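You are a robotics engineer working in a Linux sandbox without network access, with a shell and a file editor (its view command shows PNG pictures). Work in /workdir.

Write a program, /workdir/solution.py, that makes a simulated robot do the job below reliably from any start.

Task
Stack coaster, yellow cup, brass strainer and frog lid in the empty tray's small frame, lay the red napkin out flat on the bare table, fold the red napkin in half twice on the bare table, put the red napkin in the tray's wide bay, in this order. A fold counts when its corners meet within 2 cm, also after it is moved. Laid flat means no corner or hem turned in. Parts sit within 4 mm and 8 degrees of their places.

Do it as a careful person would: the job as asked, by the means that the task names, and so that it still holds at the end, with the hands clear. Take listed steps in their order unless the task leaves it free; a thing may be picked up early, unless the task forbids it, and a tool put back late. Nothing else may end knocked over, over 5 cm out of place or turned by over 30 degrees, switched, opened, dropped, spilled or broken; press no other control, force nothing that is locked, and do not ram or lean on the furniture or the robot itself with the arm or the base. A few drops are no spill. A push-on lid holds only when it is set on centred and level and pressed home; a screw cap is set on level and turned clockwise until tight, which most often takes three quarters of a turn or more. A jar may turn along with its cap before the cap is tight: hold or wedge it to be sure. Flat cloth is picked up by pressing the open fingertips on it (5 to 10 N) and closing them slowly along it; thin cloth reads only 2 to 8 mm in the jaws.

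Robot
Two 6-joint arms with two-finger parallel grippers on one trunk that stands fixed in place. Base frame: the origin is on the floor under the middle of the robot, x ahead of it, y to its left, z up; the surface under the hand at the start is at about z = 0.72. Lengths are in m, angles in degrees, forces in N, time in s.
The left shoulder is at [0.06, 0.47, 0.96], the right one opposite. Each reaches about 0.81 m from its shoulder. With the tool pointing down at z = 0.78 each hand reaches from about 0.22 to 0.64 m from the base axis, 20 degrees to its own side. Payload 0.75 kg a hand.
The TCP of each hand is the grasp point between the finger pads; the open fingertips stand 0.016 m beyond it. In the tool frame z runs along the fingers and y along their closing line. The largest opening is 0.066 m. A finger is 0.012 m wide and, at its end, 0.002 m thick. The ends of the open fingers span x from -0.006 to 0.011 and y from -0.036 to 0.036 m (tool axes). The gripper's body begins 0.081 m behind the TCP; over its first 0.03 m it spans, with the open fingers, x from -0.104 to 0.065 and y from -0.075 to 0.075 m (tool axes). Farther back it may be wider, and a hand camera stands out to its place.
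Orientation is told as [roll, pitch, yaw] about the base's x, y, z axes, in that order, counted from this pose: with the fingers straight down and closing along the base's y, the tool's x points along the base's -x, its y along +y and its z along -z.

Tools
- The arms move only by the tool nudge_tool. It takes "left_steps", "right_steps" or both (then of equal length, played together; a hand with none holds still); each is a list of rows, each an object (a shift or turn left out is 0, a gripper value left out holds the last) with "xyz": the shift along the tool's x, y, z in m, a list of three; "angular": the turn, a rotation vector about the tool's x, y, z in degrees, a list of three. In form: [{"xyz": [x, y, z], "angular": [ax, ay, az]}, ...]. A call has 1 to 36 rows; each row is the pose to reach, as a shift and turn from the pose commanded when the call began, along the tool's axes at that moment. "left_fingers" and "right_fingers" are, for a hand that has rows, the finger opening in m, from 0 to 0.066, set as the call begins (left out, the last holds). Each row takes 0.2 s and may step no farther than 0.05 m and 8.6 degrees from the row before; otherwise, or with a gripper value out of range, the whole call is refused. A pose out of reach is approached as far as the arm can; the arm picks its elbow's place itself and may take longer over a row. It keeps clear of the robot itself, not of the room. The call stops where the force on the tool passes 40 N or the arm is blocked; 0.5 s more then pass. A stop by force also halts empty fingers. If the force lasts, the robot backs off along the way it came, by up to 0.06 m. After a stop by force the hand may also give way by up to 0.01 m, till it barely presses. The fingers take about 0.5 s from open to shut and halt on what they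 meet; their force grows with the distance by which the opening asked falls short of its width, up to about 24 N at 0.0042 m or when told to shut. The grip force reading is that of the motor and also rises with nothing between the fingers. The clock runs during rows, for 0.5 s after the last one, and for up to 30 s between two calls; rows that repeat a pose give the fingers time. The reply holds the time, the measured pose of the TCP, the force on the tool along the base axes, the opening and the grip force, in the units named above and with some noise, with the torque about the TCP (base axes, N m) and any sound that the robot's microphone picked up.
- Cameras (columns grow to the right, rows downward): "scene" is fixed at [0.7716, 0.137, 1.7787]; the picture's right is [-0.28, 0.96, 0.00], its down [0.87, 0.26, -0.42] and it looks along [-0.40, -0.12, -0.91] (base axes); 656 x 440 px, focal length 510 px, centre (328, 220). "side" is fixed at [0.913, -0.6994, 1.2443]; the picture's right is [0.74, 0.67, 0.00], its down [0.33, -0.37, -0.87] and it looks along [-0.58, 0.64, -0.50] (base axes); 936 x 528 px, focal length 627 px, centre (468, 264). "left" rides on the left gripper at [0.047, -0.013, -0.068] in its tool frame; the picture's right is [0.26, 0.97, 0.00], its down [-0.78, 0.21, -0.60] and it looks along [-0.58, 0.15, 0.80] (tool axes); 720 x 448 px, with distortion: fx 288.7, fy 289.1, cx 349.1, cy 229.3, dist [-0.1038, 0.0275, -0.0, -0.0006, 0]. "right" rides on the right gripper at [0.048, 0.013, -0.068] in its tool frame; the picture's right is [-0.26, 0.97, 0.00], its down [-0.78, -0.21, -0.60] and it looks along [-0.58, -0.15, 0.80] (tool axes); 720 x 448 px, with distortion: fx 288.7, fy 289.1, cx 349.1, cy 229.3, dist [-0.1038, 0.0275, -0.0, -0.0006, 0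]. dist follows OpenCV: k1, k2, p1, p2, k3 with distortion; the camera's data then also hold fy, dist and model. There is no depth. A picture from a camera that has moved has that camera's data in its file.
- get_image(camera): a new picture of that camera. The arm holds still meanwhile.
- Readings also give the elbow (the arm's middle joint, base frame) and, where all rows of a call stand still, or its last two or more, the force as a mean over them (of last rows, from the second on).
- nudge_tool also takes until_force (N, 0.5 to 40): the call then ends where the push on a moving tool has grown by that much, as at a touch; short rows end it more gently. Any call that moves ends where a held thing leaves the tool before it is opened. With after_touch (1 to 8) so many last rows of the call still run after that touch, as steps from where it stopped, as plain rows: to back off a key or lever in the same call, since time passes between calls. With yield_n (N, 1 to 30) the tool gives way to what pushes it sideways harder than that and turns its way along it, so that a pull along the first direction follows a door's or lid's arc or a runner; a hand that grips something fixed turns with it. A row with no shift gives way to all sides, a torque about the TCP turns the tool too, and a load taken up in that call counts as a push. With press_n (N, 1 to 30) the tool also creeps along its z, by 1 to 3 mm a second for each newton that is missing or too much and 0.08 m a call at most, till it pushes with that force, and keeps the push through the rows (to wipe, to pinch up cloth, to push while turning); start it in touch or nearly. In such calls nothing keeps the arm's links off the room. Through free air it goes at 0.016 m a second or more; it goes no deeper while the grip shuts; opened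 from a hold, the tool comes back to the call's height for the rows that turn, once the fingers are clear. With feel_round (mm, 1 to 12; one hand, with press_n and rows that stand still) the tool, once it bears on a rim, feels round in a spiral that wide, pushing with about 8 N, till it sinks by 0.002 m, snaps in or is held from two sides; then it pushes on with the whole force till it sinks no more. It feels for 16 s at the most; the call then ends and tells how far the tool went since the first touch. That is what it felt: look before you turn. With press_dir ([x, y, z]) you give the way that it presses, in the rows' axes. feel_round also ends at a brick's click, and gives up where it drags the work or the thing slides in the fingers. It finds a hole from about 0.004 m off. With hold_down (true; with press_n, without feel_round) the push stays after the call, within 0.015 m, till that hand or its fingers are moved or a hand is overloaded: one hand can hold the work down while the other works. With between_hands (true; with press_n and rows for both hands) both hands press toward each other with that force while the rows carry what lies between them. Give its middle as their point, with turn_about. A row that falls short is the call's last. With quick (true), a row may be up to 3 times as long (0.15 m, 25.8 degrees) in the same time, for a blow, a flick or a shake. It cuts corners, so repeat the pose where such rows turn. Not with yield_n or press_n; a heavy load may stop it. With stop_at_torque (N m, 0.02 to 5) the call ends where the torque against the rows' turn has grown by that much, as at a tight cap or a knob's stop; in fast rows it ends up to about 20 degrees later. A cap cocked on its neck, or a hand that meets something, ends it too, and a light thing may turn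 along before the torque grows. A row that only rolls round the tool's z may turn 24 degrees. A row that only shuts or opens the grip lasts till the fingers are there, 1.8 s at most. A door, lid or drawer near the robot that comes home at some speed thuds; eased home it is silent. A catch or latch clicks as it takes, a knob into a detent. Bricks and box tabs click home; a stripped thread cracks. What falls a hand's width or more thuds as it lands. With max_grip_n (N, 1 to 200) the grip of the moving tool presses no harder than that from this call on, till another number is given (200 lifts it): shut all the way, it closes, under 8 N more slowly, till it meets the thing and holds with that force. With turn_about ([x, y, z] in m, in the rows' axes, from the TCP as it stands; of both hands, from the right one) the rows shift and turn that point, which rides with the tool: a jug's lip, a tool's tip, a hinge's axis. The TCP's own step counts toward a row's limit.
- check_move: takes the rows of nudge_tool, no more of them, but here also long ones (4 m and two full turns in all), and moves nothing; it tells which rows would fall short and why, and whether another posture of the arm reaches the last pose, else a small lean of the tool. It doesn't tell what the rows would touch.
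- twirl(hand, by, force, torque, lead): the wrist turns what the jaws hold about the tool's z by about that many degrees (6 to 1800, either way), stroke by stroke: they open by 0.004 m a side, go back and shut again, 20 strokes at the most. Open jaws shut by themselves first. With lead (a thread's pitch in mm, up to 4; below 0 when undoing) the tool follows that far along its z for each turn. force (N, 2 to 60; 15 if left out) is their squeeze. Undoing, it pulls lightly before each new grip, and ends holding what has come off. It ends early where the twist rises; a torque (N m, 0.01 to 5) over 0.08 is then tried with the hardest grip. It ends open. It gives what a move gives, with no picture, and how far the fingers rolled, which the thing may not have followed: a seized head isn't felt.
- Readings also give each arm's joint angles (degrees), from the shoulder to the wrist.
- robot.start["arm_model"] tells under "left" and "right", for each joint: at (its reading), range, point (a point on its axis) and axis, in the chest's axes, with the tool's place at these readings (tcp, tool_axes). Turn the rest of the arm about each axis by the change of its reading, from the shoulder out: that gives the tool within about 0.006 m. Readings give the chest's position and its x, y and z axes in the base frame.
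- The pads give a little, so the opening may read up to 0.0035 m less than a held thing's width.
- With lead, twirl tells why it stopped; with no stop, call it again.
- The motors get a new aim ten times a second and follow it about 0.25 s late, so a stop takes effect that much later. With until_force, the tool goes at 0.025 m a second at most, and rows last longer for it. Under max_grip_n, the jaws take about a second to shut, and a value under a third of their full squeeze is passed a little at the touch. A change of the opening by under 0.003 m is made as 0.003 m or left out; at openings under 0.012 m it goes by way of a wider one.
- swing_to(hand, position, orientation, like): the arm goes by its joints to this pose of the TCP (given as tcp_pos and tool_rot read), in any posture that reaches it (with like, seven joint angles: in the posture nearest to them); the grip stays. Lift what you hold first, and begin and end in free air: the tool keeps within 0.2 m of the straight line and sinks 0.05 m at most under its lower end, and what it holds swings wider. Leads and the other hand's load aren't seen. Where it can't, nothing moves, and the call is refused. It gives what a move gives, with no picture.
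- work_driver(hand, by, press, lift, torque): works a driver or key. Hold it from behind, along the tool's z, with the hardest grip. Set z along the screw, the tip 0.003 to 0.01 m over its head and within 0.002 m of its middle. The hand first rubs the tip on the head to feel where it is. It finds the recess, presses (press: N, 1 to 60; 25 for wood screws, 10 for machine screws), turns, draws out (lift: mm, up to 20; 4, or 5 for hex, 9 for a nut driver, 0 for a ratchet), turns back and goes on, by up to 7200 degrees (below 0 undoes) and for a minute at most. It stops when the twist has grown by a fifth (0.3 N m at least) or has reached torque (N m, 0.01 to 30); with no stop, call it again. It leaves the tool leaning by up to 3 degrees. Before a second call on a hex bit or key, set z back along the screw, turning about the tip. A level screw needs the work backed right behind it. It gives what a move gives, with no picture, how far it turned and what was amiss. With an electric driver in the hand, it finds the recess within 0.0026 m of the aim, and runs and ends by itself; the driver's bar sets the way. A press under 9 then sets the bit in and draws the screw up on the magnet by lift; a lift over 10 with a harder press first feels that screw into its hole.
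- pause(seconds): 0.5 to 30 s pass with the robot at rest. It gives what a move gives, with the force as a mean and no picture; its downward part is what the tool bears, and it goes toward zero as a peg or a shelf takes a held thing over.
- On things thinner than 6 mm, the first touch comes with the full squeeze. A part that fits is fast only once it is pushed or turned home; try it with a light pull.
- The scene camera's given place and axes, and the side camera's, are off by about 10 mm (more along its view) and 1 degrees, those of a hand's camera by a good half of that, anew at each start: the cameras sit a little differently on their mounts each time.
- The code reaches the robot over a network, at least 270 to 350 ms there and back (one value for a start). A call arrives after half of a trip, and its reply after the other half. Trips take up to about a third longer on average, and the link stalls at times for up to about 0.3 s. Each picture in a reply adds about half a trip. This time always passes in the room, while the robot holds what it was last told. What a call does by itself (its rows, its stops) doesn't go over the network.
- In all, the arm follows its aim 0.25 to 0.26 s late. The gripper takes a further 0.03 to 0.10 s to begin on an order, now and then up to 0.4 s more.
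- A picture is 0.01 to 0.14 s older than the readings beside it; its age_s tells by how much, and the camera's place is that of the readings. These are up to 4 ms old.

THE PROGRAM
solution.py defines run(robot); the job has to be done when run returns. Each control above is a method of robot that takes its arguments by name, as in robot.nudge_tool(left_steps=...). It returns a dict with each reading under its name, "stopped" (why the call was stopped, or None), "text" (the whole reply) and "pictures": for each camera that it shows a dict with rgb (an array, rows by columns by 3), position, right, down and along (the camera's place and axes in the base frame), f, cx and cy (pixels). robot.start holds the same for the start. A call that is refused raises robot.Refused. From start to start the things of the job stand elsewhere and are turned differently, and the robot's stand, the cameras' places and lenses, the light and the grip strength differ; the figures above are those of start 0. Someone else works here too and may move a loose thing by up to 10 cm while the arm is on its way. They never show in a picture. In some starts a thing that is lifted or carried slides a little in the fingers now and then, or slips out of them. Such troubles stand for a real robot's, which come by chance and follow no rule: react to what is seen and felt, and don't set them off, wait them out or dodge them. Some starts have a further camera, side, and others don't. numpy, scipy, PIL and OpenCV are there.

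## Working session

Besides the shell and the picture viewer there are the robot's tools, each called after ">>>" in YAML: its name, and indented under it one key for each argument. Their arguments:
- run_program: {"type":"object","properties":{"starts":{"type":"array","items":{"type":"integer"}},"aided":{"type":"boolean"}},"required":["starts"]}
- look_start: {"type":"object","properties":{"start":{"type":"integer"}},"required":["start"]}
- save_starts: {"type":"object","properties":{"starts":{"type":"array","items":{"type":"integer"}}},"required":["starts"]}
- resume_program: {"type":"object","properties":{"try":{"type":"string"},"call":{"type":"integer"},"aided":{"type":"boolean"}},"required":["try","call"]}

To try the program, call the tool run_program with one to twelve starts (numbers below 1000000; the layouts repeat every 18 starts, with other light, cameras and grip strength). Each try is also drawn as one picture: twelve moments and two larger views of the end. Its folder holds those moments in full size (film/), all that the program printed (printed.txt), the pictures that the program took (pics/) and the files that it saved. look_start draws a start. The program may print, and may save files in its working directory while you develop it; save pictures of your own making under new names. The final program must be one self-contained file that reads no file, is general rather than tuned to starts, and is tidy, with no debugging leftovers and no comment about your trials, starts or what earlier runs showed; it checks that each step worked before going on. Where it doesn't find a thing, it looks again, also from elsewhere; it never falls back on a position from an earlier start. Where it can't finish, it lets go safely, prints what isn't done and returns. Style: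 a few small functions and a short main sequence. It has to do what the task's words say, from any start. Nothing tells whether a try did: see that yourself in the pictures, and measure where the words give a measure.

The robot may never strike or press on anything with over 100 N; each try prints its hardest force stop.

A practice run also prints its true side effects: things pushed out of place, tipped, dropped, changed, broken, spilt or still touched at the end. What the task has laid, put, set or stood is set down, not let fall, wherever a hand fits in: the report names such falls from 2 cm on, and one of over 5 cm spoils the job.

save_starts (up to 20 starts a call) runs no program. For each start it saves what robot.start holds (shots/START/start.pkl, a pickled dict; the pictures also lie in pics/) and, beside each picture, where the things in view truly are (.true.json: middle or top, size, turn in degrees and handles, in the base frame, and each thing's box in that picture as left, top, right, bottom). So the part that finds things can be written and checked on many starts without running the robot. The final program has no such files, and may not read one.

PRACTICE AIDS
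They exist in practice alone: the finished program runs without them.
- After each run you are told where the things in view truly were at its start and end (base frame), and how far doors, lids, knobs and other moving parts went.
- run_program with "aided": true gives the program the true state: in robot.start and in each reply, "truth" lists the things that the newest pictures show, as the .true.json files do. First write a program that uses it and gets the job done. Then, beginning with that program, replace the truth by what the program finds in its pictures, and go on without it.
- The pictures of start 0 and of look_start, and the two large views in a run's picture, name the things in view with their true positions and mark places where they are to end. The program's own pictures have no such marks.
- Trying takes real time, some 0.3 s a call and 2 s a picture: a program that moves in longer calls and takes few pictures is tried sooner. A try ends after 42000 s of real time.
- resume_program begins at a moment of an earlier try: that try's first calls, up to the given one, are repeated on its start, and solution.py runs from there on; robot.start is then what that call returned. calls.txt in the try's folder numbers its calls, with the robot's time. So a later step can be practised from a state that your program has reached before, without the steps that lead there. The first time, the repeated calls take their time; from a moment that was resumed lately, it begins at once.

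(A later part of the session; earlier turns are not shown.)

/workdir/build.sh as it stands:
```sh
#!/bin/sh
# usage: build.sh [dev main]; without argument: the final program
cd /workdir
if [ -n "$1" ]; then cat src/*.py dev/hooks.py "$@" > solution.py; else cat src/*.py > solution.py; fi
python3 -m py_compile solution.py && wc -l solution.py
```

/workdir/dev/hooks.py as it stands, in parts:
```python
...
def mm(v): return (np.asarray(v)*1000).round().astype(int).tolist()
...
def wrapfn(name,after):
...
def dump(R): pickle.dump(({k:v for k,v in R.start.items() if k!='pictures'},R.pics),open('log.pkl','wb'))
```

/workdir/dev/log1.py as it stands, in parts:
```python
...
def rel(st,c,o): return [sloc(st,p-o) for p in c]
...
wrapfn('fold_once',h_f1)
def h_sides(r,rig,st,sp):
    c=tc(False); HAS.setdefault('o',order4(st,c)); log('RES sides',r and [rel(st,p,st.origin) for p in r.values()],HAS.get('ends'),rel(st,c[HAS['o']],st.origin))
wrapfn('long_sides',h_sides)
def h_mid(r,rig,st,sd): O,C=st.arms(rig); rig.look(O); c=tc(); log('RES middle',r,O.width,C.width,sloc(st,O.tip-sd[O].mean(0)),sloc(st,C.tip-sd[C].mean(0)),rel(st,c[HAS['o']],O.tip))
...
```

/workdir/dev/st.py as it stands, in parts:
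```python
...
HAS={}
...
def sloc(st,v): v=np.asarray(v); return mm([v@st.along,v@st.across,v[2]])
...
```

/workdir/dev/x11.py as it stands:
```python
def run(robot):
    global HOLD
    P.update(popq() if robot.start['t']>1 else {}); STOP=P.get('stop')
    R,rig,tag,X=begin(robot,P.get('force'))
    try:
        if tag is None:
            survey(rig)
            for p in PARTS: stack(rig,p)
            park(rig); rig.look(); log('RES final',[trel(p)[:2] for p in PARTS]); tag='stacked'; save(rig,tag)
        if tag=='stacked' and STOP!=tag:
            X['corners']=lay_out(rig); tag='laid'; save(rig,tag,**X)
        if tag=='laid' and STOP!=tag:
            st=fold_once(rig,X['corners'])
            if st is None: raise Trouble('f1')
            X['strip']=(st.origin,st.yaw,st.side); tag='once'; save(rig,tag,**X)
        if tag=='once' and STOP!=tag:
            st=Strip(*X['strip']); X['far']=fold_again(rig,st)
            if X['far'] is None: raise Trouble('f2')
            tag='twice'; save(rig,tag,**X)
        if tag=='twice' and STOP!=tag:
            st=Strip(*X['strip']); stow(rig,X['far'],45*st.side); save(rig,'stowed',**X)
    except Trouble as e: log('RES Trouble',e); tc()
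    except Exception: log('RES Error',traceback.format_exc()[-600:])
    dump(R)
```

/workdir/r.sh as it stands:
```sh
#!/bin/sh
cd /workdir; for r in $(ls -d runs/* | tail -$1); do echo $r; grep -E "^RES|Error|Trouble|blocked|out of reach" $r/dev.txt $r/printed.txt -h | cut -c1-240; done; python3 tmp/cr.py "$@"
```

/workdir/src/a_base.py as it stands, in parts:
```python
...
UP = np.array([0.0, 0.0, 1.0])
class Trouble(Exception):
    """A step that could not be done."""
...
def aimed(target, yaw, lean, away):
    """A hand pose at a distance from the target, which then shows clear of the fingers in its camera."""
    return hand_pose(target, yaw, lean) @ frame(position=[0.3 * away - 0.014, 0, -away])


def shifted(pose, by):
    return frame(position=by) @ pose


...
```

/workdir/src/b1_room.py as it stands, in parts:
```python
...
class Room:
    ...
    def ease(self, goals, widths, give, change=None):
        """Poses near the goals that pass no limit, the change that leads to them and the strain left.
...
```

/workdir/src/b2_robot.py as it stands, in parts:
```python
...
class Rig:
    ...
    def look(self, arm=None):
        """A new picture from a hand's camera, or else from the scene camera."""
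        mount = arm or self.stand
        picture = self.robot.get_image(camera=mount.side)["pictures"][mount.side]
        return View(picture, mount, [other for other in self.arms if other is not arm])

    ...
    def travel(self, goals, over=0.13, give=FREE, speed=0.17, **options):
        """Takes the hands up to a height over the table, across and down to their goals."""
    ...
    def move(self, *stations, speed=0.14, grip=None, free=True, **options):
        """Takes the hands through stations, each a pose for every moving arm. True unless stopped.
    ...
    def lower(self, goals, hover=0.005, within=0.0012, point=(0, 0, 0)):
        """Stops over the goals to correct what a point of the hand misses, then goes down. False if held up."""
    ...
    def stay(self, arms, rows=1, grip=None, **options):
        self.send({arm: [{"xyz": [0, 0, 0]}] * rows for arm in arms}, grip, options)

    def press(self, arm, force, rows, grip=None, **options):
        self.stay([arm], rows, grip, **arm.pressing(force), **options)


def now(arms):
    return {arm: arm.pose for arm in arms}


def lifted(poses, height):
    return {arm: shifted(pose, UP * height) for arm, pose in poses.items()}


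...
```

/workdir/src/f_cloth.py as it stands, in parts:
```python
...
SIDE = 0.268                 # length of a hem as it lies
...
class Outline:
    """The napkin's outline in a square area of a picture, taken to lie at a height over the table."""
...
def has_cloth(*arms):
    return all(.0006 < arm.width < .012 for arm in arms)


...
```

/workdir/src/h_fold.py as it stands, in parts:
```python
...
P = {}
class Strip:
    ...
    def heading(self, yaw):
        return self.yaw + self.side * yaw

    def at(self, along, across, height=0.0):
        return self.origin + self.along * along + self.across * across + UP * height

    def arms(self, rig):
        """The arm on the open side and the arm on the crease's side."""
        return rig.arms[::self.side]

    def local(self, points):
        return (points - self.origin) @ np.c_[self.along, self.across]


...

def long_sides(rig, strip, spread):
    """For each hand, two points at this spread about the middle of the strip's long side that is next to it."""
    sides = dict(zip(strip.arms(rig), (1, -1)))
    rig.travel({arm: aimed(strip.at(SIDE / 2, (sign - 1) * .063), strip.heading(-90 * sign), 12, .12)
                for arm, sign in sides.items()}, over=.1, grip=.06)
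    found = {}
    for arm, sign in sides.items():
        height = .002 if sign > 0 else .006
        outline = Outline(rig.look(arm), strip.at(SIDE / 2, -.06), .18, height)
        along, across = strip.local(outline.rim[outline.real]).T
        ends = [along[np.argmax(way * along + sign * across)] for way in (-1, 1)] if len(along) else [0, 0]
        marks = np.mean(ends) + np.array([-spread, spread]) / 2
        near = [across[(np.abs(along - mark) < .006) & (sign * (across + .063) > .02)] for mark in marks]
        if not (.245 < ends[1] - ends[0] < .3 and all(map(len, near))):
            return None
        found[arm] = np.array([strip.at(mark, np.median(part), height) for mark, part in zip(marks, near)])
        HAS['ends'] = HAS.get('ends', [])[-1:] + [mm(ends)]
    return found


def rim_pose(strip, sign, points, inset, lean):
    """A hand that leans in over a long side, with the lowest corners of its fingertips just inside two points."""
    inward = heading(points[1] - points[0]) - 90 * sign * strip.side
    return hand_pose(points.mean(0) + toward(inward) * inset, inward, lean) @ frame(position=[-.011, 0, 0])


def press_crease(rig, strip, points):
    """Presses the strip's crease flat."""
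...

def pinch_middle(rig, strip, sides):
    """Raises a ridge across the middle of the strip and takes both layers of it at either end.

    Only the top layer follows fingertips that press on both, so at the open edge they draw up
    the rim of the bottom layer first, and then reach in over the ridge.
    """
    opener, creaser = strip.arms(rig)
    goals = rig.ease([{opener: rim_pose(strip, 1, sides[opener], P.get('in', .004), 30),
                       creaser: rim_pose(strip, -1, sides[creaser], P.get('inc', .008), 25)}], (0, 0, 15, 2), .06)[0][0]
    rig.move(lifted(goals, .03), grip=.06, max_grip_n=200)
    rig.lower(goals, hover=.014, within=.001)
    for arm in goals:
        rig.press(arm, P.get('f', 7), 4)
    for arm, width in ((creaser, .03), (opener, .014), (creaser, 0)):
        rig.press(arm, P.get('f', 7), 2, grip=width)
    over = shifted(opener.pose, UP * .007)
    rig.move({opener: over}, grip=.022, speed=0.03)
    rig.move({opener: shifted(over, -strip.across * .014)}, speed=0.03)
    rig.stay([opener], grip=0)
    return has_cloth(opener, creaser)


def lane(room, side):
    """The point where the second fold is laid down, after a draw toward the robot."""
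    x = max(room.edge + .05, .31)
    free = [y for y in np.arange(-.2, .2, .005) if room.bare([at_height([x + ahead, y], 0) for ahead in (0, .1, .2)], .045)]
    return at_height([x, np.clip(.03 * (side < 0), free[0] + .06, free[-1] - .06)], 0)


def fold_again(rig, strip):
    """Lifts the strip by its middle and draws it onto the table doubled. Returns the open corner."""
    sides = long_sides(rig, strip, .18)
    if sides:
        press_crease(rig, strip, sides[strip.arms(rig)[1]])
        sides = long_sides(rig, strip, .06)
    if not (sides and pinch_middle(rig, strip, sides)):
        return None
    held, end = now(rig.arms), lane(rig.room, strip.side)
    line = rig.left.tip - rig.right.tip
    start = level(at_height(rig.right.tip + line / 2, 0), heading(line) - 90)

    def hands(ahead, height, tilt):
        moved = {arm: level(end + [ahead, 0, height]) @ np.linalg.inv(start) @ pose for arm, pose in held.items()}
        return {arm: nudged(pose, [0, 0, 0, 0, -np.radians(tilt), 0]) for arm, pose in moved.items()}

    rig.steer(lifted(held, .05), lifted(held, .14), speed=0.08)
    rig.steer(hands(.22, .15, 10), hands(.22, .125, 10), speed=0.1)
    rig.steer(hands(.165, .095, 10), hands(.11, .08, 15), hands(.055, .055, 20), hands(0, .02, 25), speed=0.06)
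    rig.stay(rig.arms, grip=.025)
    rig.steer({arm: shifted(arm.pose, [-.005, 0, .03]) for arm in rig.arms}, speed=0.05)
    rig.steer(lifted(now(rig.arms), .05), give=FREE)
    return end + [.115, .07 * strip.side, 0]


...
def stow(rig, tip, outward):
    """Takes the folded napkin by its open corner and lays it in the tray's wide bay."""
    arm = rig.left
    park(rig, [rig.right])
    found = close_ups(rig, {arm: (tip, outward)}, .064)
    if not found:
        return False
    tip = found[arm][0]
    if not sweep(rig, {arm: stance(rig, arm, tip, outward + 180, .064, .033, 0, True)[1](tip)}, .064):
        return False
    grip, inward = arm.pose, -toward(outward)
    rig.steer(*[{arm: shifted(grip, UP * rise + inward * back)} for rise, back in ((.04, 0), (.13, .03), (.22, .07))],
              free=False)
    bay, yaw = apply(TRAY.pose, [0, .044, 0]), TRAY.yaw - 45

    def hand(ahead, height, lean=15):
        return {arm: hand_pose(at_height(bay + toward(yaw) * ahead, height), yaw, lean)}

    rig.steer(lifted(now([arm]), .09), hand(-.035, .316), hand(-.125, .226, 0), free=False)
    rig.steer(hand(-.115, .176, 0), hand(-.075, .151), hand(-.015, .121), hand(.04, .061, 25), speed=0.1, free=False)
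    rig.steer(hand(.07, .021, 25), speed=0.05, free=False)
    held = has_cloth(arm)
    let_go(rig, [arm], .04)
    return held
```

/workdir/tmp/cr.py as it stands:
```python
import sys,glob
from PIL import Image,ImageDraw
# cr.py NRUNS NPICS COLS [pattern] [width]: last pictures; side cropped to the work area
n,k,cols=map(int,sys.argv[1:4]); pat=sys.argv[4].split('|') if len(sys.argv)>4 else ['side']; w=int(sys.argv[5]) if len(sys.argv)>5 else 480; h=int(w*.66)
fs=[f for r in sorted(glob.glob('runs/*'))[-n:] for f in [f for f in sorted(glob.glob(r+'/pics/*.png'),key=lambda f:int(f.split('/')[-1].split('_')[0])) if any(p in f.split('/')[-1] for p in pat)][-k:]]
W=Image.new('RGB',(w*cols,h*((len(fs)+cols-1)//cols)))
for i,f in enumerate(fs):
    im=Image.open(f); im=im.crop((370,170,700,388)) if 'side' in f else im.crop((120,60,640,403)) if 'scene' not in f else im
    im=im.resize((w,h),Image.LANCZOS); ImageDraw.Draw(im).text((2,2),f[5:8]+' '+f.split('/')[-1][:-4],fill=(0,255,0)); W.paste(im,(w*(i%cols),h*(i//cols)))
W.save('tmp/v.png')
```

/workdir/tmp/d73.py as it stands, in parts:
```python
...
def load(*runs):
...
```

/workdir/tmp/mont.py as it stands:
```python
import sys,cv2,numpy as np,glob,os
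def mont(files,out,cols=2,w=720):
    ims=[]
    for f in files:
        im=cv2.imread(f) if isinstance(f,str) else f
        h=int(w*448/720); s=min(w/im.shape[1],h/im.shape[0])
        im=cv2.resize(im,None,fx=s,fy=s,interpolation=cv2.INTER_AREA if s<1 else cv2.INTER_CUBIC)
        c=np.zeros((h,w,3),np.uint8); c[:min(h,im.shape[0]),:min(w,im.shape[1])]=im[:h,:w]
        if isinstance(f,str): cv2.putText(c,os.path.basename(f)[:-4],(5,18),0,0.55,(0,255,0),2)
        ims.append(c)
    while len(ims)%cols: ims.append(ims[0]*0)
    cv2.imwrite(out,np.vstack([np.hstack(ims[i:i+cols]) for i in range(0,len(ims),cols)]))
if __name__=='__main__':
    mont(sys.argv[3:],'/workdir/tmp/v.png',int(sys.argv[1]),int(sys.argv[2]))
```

```bash
cd /workdir && ./r.sh 1 12 4 'side|left|right' 480
```

```text
runs/097_start1
RES Q dict()
RES strip [ 0.2938 -0.0532] -10 -1
RES  close [('l', 1, [2, -3, -3], -28), ('r', 2, [5, 1, 1], 57)]
RES  sweep True [('l', 0.002, 'hd-43 t10>-43', [1, -2, -2], [[17, 0, -4]]), ('r', 0.002, 'hd47 t10>47', [3, 3, -5], [[20, 4, -11]])]
RES half 0.1233 [0.002, 0.0017]
RES lower [([0, 29], [4, -2], ''), ([271, -6], [0, -2], '')]
RES lower [([2, 27], [5, 0], ''), ([264, -33], [-2, -4], '')]
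RES lower [([3, 32], [5, -2], ''), ([266, -32], [0, -1], '')]
RES F1 (bottom, top-bottom) near [-5, 5, 1] [10, 0, 0] far [271, 1, 1] [4, 0, 8] 4
RES state once 247
RES sides [[[54, 1, 2], [234, -4, 2]], [[53, -123, 6], [233, -125, 6]]] [[2, 286], [-1, 288]] [[5, 5, 1], [-5, 5, 1], [271, 1, 1], [275, 2, 9]]
RES sides [[[116, 3, 2], [176, 3, 2]], [[113, -136, 6], [173, -133, 6]]] [[1, 292], [5, 281]] [[4, -4, 2], [-5, -1, 1], [272, -5, 1], [279, -5, 10]]
RES middle True 0.0029 0.0038 [4, -32, 6] [6, 24, -1] [[-110, 33, -4], [-131, 32, -7], [106, 18, -7], [107, 31, -6]]
RES F2 29 [[-15, 9, 6], [11, 7, 4], [3, -14, 2], [1, -1, 6]] [-7, 5, 5]
RES state twice 289
RES  close [('l', 0, [2, 1, -1], 136)]
RES  sweep True [('l', 0.0023, 'hd-45 t15>-45', [-1, -7, -1], [[-10, -3, -12], [4, -2, -12], [-2, -1, -13], [7, -1, -6]])]
RES STOW True 17 [[45, -46, 15], [45, -56, 17], [50, -48, 25], [55, -56, 26]]
RES state stowed 308
```

View /workdir/tmp/v.png

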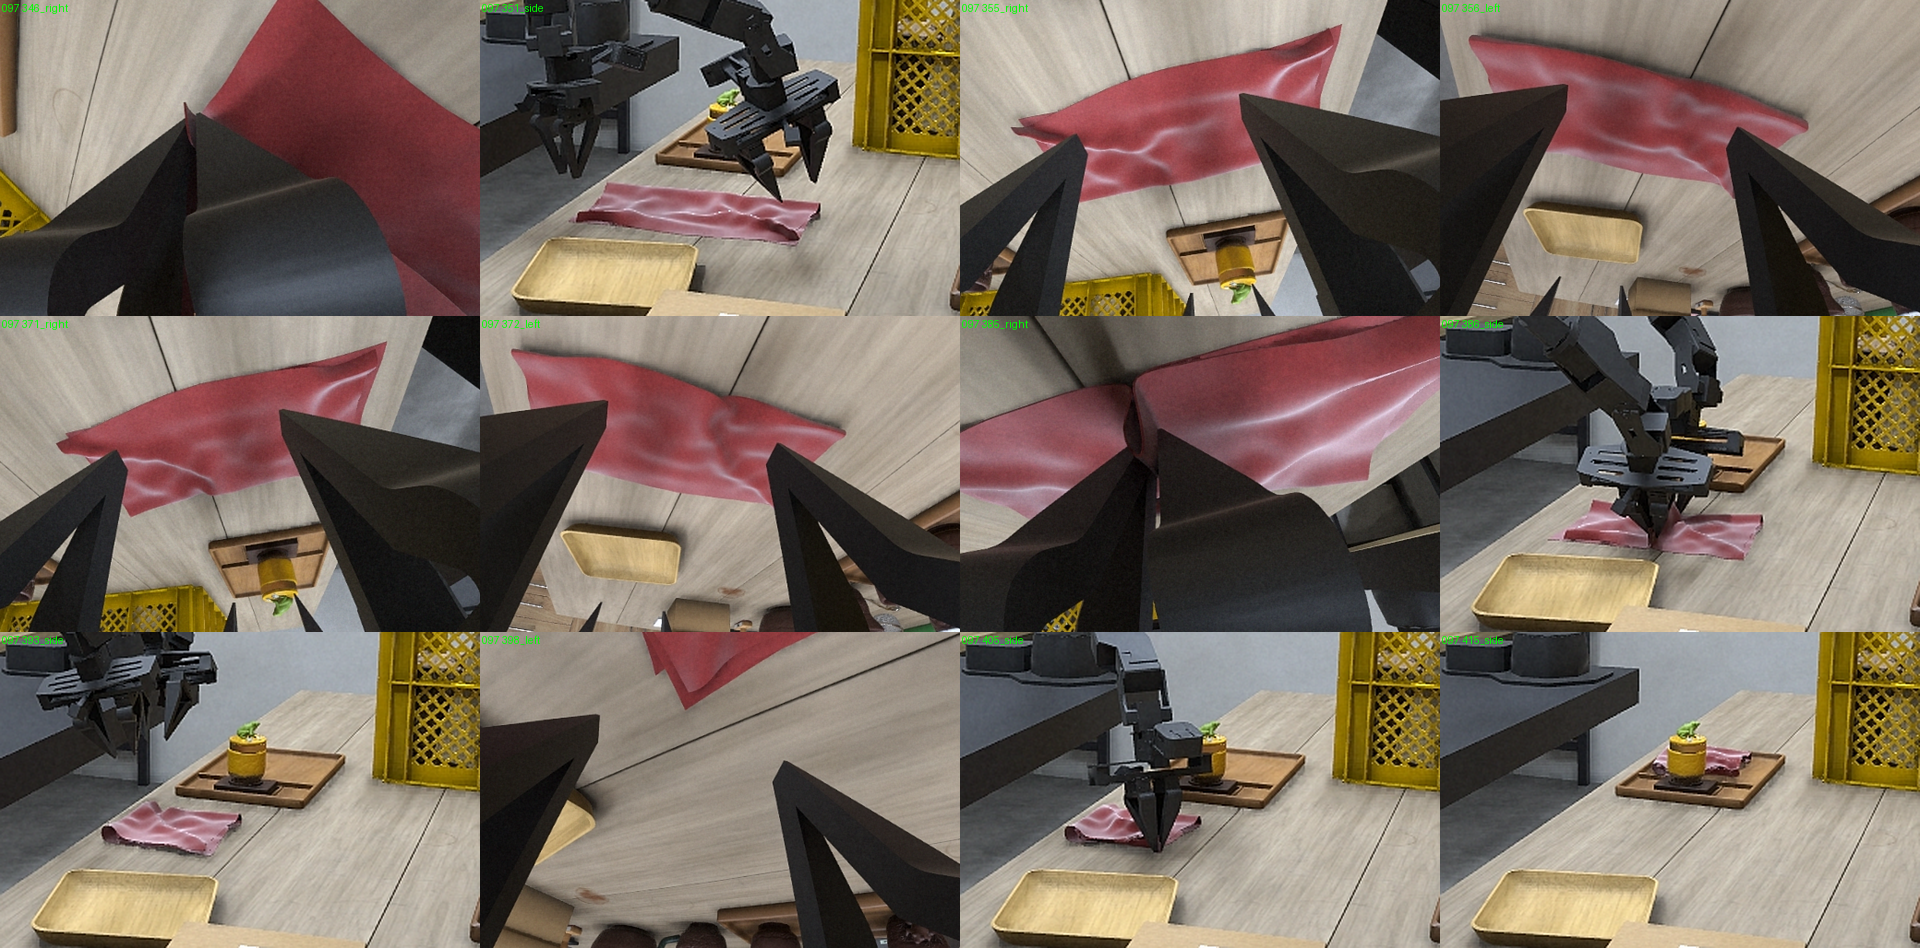

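```bash
cd /workdir
python3 - <<'E'
import pickle,glob
for f in sorted(glob.glob('/workdir/states/*.pkl')):
    S=pickle.load(open(f,'rb')); print(f,S['tag'],S['n'])
    if '488.6' in f: S['n']=272; pickle.dump(S,open(f,'wb'))
E
awk '$1>=300 && $1<=310' runs/097_start1/calls.txt; ls runs/097_start1/film; python3 tmp/mont.py 2 800 runs/097_start1/top1.png $(ls runs/097_start1/film/* | grep -i end | head -1)
```

```text
/workdir/states/279.3_66_-15.pkl stacked 139
/workdir/states/302.1_68_-15.pkl stacked 163
/workdir/states/322.7_69_-15.pkl stacked 172
/workdir/states/359.6_69_-16.pkl stacked 209
/workdir/states/362.0_68_-17.pkl stacked 211
/workdir/states/488.6_68_-16.pkl laid 213
/workdir/states/534.1_33_49.pkl once 237
/workdir/states/535.5_31_47.pkl once 238
/workdir/states/538.3_33_52.pkl once 240
/workdir/states/544.8_70_56.pkl once 247
/workdir/states/582.3_43_45.pkl hang 267
/workdir/states/585.2_46_46.pkl hang 272
/workdir/states/585.9_43_45.pkl hang 266
/workdir/states/595.6_68_-16.pkl tent 275
/workdir/states/602.9_68_-16.pkl tent 281
/workdir/states/603.2_68_-16.pkl tent 279
/workdir/states/603.7_68_-16.pkl tent 279
/workdir/states/606.9_68_-17.pkl tent 281
/workdir/states/609.7_68_-17.pkl tent 286
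/workdir/states/609.8_34_25.pkl twice 274
/workdir/states/610.9_68_-17.pkl tent 280
/workdir/states/623.5_67_-16.pkl stacked 352
/workdir/states/626.4_44_44.pkl hang 292
/workdir/states/626.7_68_-17.pkl twice 289
/workdir/states/650.8_68_-17.pkl tent 306
/workdir/states/663.6_68_-17.pkl stowed 298
/workdir/states/670.6_68_-17.pkl stowed 308
300 536.0 s get_image
301 536.6 s get_image
302 540.0 s nudge_tool
303 541.6 s nudge_tool
304 543.3 s nudge_tool
305 543.6 s get_image
306 544.8 s nudge_tool
307 551.3 s nudge_tool
308 554.5 s nudge_tool
309 554.8 s get_image
310 555.3 s get_image
00_487s.png
01_515s.png
02_526s.png
03_526s.png
04_532s.png
05_537s.png
06_566s.png
07_599s.png
08_625s.png
09_625s.png
10_659s.png
11_671s.png
```

View /workdir/tmp/v.png

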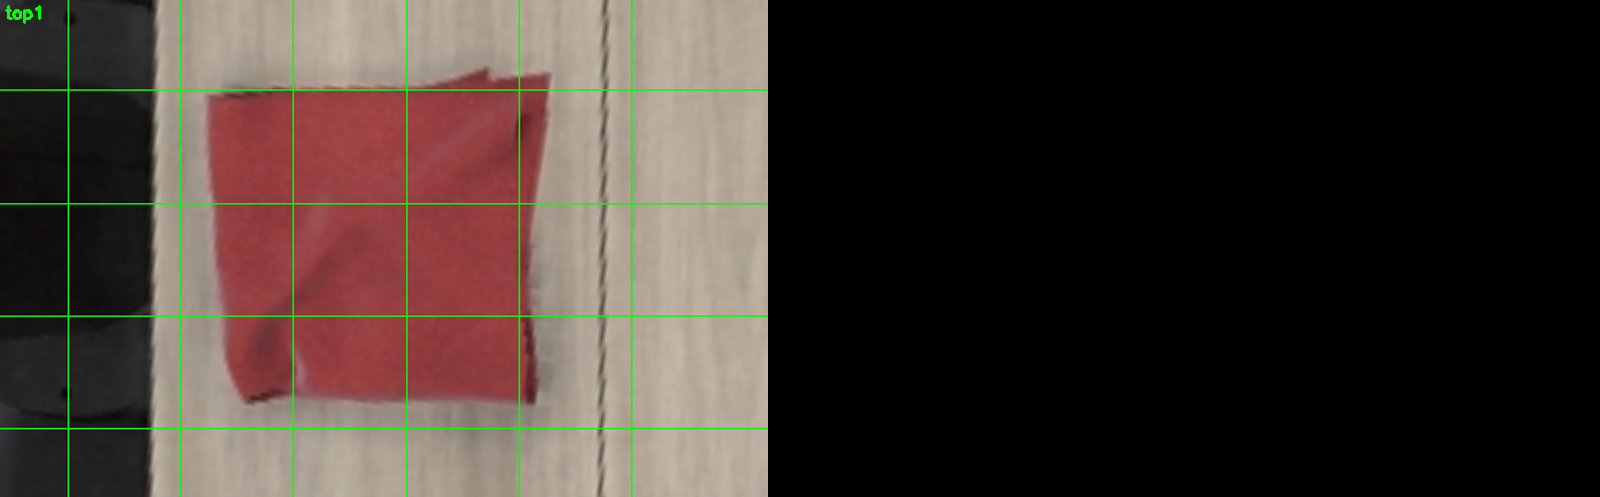

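```bash
cd /workdir && python3 - <<'E'
s=open('src/h_fold.py').read()
a=s.index("def long_sides"); b=s.index("def rim_pose")
s=s[:a]+'''def long_sides(rig, strip, along):
    """The rim of the long side next to each hand, in the strip's frame, as seen from over this place along it."""
    sides = dict(zip(strip.arms(rig), (1, -1)))
    rig.travel({arm: aimed(strip.at(along, (sign - 1) * .065), strip.heading(-90 * sign), 10, .09)
                for arm, sign in sides.items()}, over=.07, grip=.06)
    rims = {}
    for arm, sign in sides.items():
        outline = Outline(rig.look(arm), strip.at(along, -.065), .12, .0035 - .0015 * sign)
        rim = strip.local(outline.rim[outline.real])
        rims[arm] = rim[sign * (rim[:, 1] + .065) > .025]
    return rims


def rim_points(strip, rim, middle, spread):
    """Two points on a long side's rim, this far either way from a place along it."""
    near = [rim[np.abs(rim[:, 0] - along) < .006] for along in (middle - spread, middle + spread)]
    if not all(map(len, near)):
        raise Trouble("the folded napkin is not where it was laid")
    return np.array([strip.at(*np.median(part, 0), .002) for part in near])


def middles(rig, strip):
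    """For each hand, two points on the rim of its long side, evenly about the middle."""
    near, far, between_ = (long_sides(rig, strip, along) for along in (.015, SIDE - .015, SIDE / 2))
    found, HAS['ends'] = {}, []
    for arm, sign in zip(strip.arms(rig), (1, -1)):
        ends = [max(rim[arm], key=lambda point: point @ [way, .3 * sign], default=[0])[0] for rim, way in ((near, -1), (far, 1))]
        found[arm] = rim_points(strip, between_[arm], np.mean(ends) + P.get('mid', 0), .027)
        HAS['ends'].append(mm(ends))
    return found


'''+s[b:]
a=s.index("def pinch_middle"); b=s.index("def lane")
s=s[:a]+'''def pinch_middle(rig, strip, sides):
    """Raises a ridge across the middle of the strip and takes both layers of it at either end.

    Fingertips on the open edge draw up only the top layer. The pinch on the crease then brings
    the bottom layer up inside that pleat.
    """
    opener, creaser = strip.arms(rig)
    goals = rig.ease([{opener: rim_pose(strip, 1, sides[opener], P.get('in', .005), 30),
                       creaser: rim_pose(strip, -1, sides[creaser], P.get('inc', .008), 25)}], (0, 0, 15, 2), .06)[0][0]
    rig.stay([opener], grip=P.get('w', .046), max_grip_n=200)
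    rig.move(lifted(goals, .03))
    rig.lower(goals, hover=.014, within=.001)
    for arm in goals:
        rig.press(arm, 7, 4)
    rig.press(opener, 7, 2, grip=P.get('w2', .018))
    over = shifted(opener.pose, UP * .006)
    rig.move({opener: over}, speed=0.03)
    rig.press(creaser, 7, 2, grip=0)
    rig.look(opener)
    rig.move({opener: shifted(over, -strip.across * .013), creaser: shifted(creaser.pose, UP * .006)}, speed=0.03)
    rig.stay([opener], grip=0)
    return has_cloth(opener, creaser)


'''+s[b:]
a=s.index("    sides = long_sides(rig, strip, .18)"); b=s.index("    held, end = now(rig.arms), lane")
s=s[:a]+'''    press_crease(rig, strip, rim_points(strip, long_sides(rig, strip, SIDE / 2)[strip.arms(rig)[1]], SIDE / 2, .08))
    if not pinch_middle(rig, strip, middles(rig, strip)):
        return None
'''+s[b:]
s=s.replace("hand(-.015, .121), hand(.04, .061, 25)","hand(-.01, .121), hand(.052, .061, 25)").replace("hand(.07, .021, 25)","hand(.084, .021, 25)")
open('src/h_fold.py','w').write(s)
s=open('dev/log1.py').read()
s=s.replace("def h_sides(r,rig,st,sp)","def h_sides(r,rig,st)").replace("wrapfn('long_sides'","wrapfn('middles'").replace("r and [rel(st,p,st.origin) for p in r.values()]","[sloc(st,p.mean(0)-st.origin)[:2] for p in r.values()]")
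open('dev/log1.py','w').write(s)
import pickle
f='/workdir/states/544.8_70_56.pkl'; S=pickle.load(open(f,'rb')); S['n']=306; pickle.dump(S,open(f,'wb'))
f='/workdir/states/538.3_33_52.pkl'; S=pickle.load(open(f,'rb')); S['n']=299; pickle.dump(S,open(f,'wb'))
E
rm states/58* states/59* states/60* states/610* states/626* states/65* states/66* states/67*
printf "dict()\ndict(w=.04)\n" > dev/q.txt; ./build.sh dev/st.py dev/log1.py dev/x11.py
```

```text
1726 solution.py
```

>>> resume_program:
  try: "runs/097_start1"
  call: 306
  aided: true

```text
start 1: the program ran to its end; ended at 679 s after 69 calls; force stops 0; side effects: none; picture: runs/098_start1/film.png
truly, at the start (base frame, m): wooden coaster middle [0.575, 0.3, 0.728], turned -81.0 degrees; yellow guest cup middle [0.564, 0.192, 0.745], turned -87.0 degrees; brass strainer middle [0.48, 0.098, 0.736], turned -136.0 degrees; frog lid middle [0.374, 0.106, 0.737], turned -177.0 degrees; red napkin middle [0.407, -0.265, 0.738], its own corners [[0.317, -0.209, 0.749], [0.343, -0.345, 0.748], [0.499, -0.321, 0.725], [0.462, -0.175, 0.73]], 31% lying open; bare table top [0.493, 0.04, 0.72], turned -90.0 degrees; tray's wide bay top [0.385, 0.364, 0.726], turned -90.0 degrees; bamboo dish middle [0.41, -0.265, 0.731], turned -77.0 degrees; guest tray middle [0.385, 0.32, 0.728], turned -90.0 degrees; spare wooden slat middle [0.692, 0.385, 0.886], turned -90.0 degrees; white tea cup middle [0.702, 0.458, 0.872], turned 145.0 degrees
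truly, at the end (base frame, m): wooden coaster middle [0.384, 0.22, 0.734], turned -90.0 degrees; yellow guest cup middle [0.385, 0.22, 0.765], turned -167.0 degrees; brass strainer middle [0.386, 0.221, 0.784], turned -131.0 degrees; frog lid middle [0.386, 0.222, 0.811], turned -155.0 degrees; red napkin middle [0.39, 0.362, 0.739], its own corners [[0.41, 0.348, 0.729], [0.45, 0.307, 0.744], [0.464, 0.294, 0.737], [0.453, 0.319, 0.73]], 25% lying open; bare table top [0.493, 0.04, 0.72], turned -90.0 degrees; tray's wide bay top [0.385, 0.36, 0.726], turned -90.0 degrees; guest tray middle [0.385, 0.316, 0.728], turned -90.0 degrees; bamboo dish middle [0.41, -0.265, 0.731], turned -77.0 degrees
truly, parts that move: tea scale tare button slides from 0 (shut) to 2 (open) mm: -0 at the start, -0 to -0 on the way, -0 at the end
```

>>> resume_program:
  try: "runs/097_start1"
  call: 306
  aided: true

```text
start 1: the program ran to its end; ended at 650 s after 55 calls; force stops 0; side effects: none; picture: runs/099_start1/film.png
truly, at the start (base frame, m): wooden coaster middle [0.575, 0.3, 0.728], turned -81.0 degrees; yellow guest cup middle [0.564, 0.192, 0.745], turned -87.0 degrees; brass strainer middle [0.48, 0.098, 0.736], turned -136.0 degrees; frog lid middle [0.374, 0.106, 0.737], turned -177.0 degrees; red napkin middle [0.407, -0.265, 0.738], its own corners [[0.317, -0.209, 0.749], [0.343, -0.345, 0.748], [0.499, -0.321, 0.725], [0.462, -0.175, 0.73]], 31% lying open; bare table top [0.493, 0.04, 0.72], turned -90.0 degrees; tray's wide bay top [0.385, 0.364, 0.726], turned -90.0 degrees; bamboo dish middle [0.41, -0.265, 0.731], turned -77.0 degrees; guest tray middle [0.385, 0.32, 0.728], turned -90.0 degrees; spare wooden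 slat middle [0.692, 0.385, 0.886], turned -90.0 degrees; white tea cup middle [0.702, 0.458, 0.872], turned 145.0 degrees
truly, at the end (base frame, m): wooden coaster middle [0.384, 0.22, 0.734], turned -90.0 degrees; yellow guest cup middle [0.385, 0.22, 0.765], turned -167.0 degrees; brass strainer middle [0.386, 0.221, 0.784], turned -131.0 degrees; frog lid middle [0.386, 0.222, 0.811], turned -155.0 degrees; red napkin middle [0.365, 0.052, 0.73], its own corners [[0.46, 0.033, 0.721], [0.41, -0.025, 0.725], [0.44, -0.005, 0.721], [0.466, 0.12, 0.721]], 34% lying open; bare table top [0.493, 0.04, 0.72], turned -90.0 degrees; tray's wide bay top [0.385, 0.36, 0.726], turned -90.0 degrees; guest tray middle [0.385, 0.316, 0.728], turned -90.0 degrees; bamboo dish middle [0.41, -0.265, 0.731], turned -77.0 degrees
truly, parts that move: tea scale tare button slides from 0 (shut) to 2 (open) mm: -0 at the start, -0 to -0 on the way, -0 at the end
```

```bash
cd /workdir && ./r.sh 2 12 4 'side|left|right' 480; F=""; for r in $(ls -d runs/* | tail -2); do F="$F $(ls $r/pics/*right.png | tail -2) $r/top1.png $(ls $r/film/* | tail -1)"; done; python3 tmp/mont.py 4 480 $F
```

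```text
runs/098_start1
RES Q dict()
RES sides [[140, 2], [140, -136]] [[-1, 283], [7, 273]] [[4, -2, 2], [-5, 1, 1], [271, -10, 1], [278, -11, 10]]
RES middle True 0.0017 0.0026 [4, -31, 6] [1, 23, 3] [[-123, 20, -6], [-131, 25, -7], [120, 0, -7], [118, 11, -5]]
RES F2 51 [[-19, 22, 4], [-8, -22, 4], [17, -15, 5], [10, 16, 1]] [1, -34, 4]
RES state twice 357
RES  close [('l', 2, [0, 2, 2], 147)]
RES  sweep True [('l', 0.0026, 'hd-45 t10>-45', [1, -13, 1], [[22, 19, -3], [-2, -1, -7], [-18, -9, 2], [5, 7, 2]])]
RES STOW True 76 [[25, -12, 9], [68, -41, 10], [79, -66, 17], [65, -53, 24]]
RES state stowed 375
runs/099_start1
RES Q dict(w=.04)
RES sides [[142, 1], [138, -135]] [[0, 285], [4, 272]] [[4, 0, 2], [-4, 5, 1], [273, -10, 1], [280, -13, 10]]
RES middle True 0.0017 0.0032 [1, -30, 8] [0, 22, 3] [[-111, 24, -9], [-145, 12, -9], [126, -3, -9], [119, 5, -4]]
RES F2 155 [[-34, 56, 5], [16, -2, 1], [22, -89, 1], [-4, 36, 1]] [23, -75, 2]
RES state twice 356
RES  close None
RES STOW False 155 [[75, -327, 1], [55, -365, 1], [81, -240, 1], [25, -385, 5]]
RES state stowed 361
```

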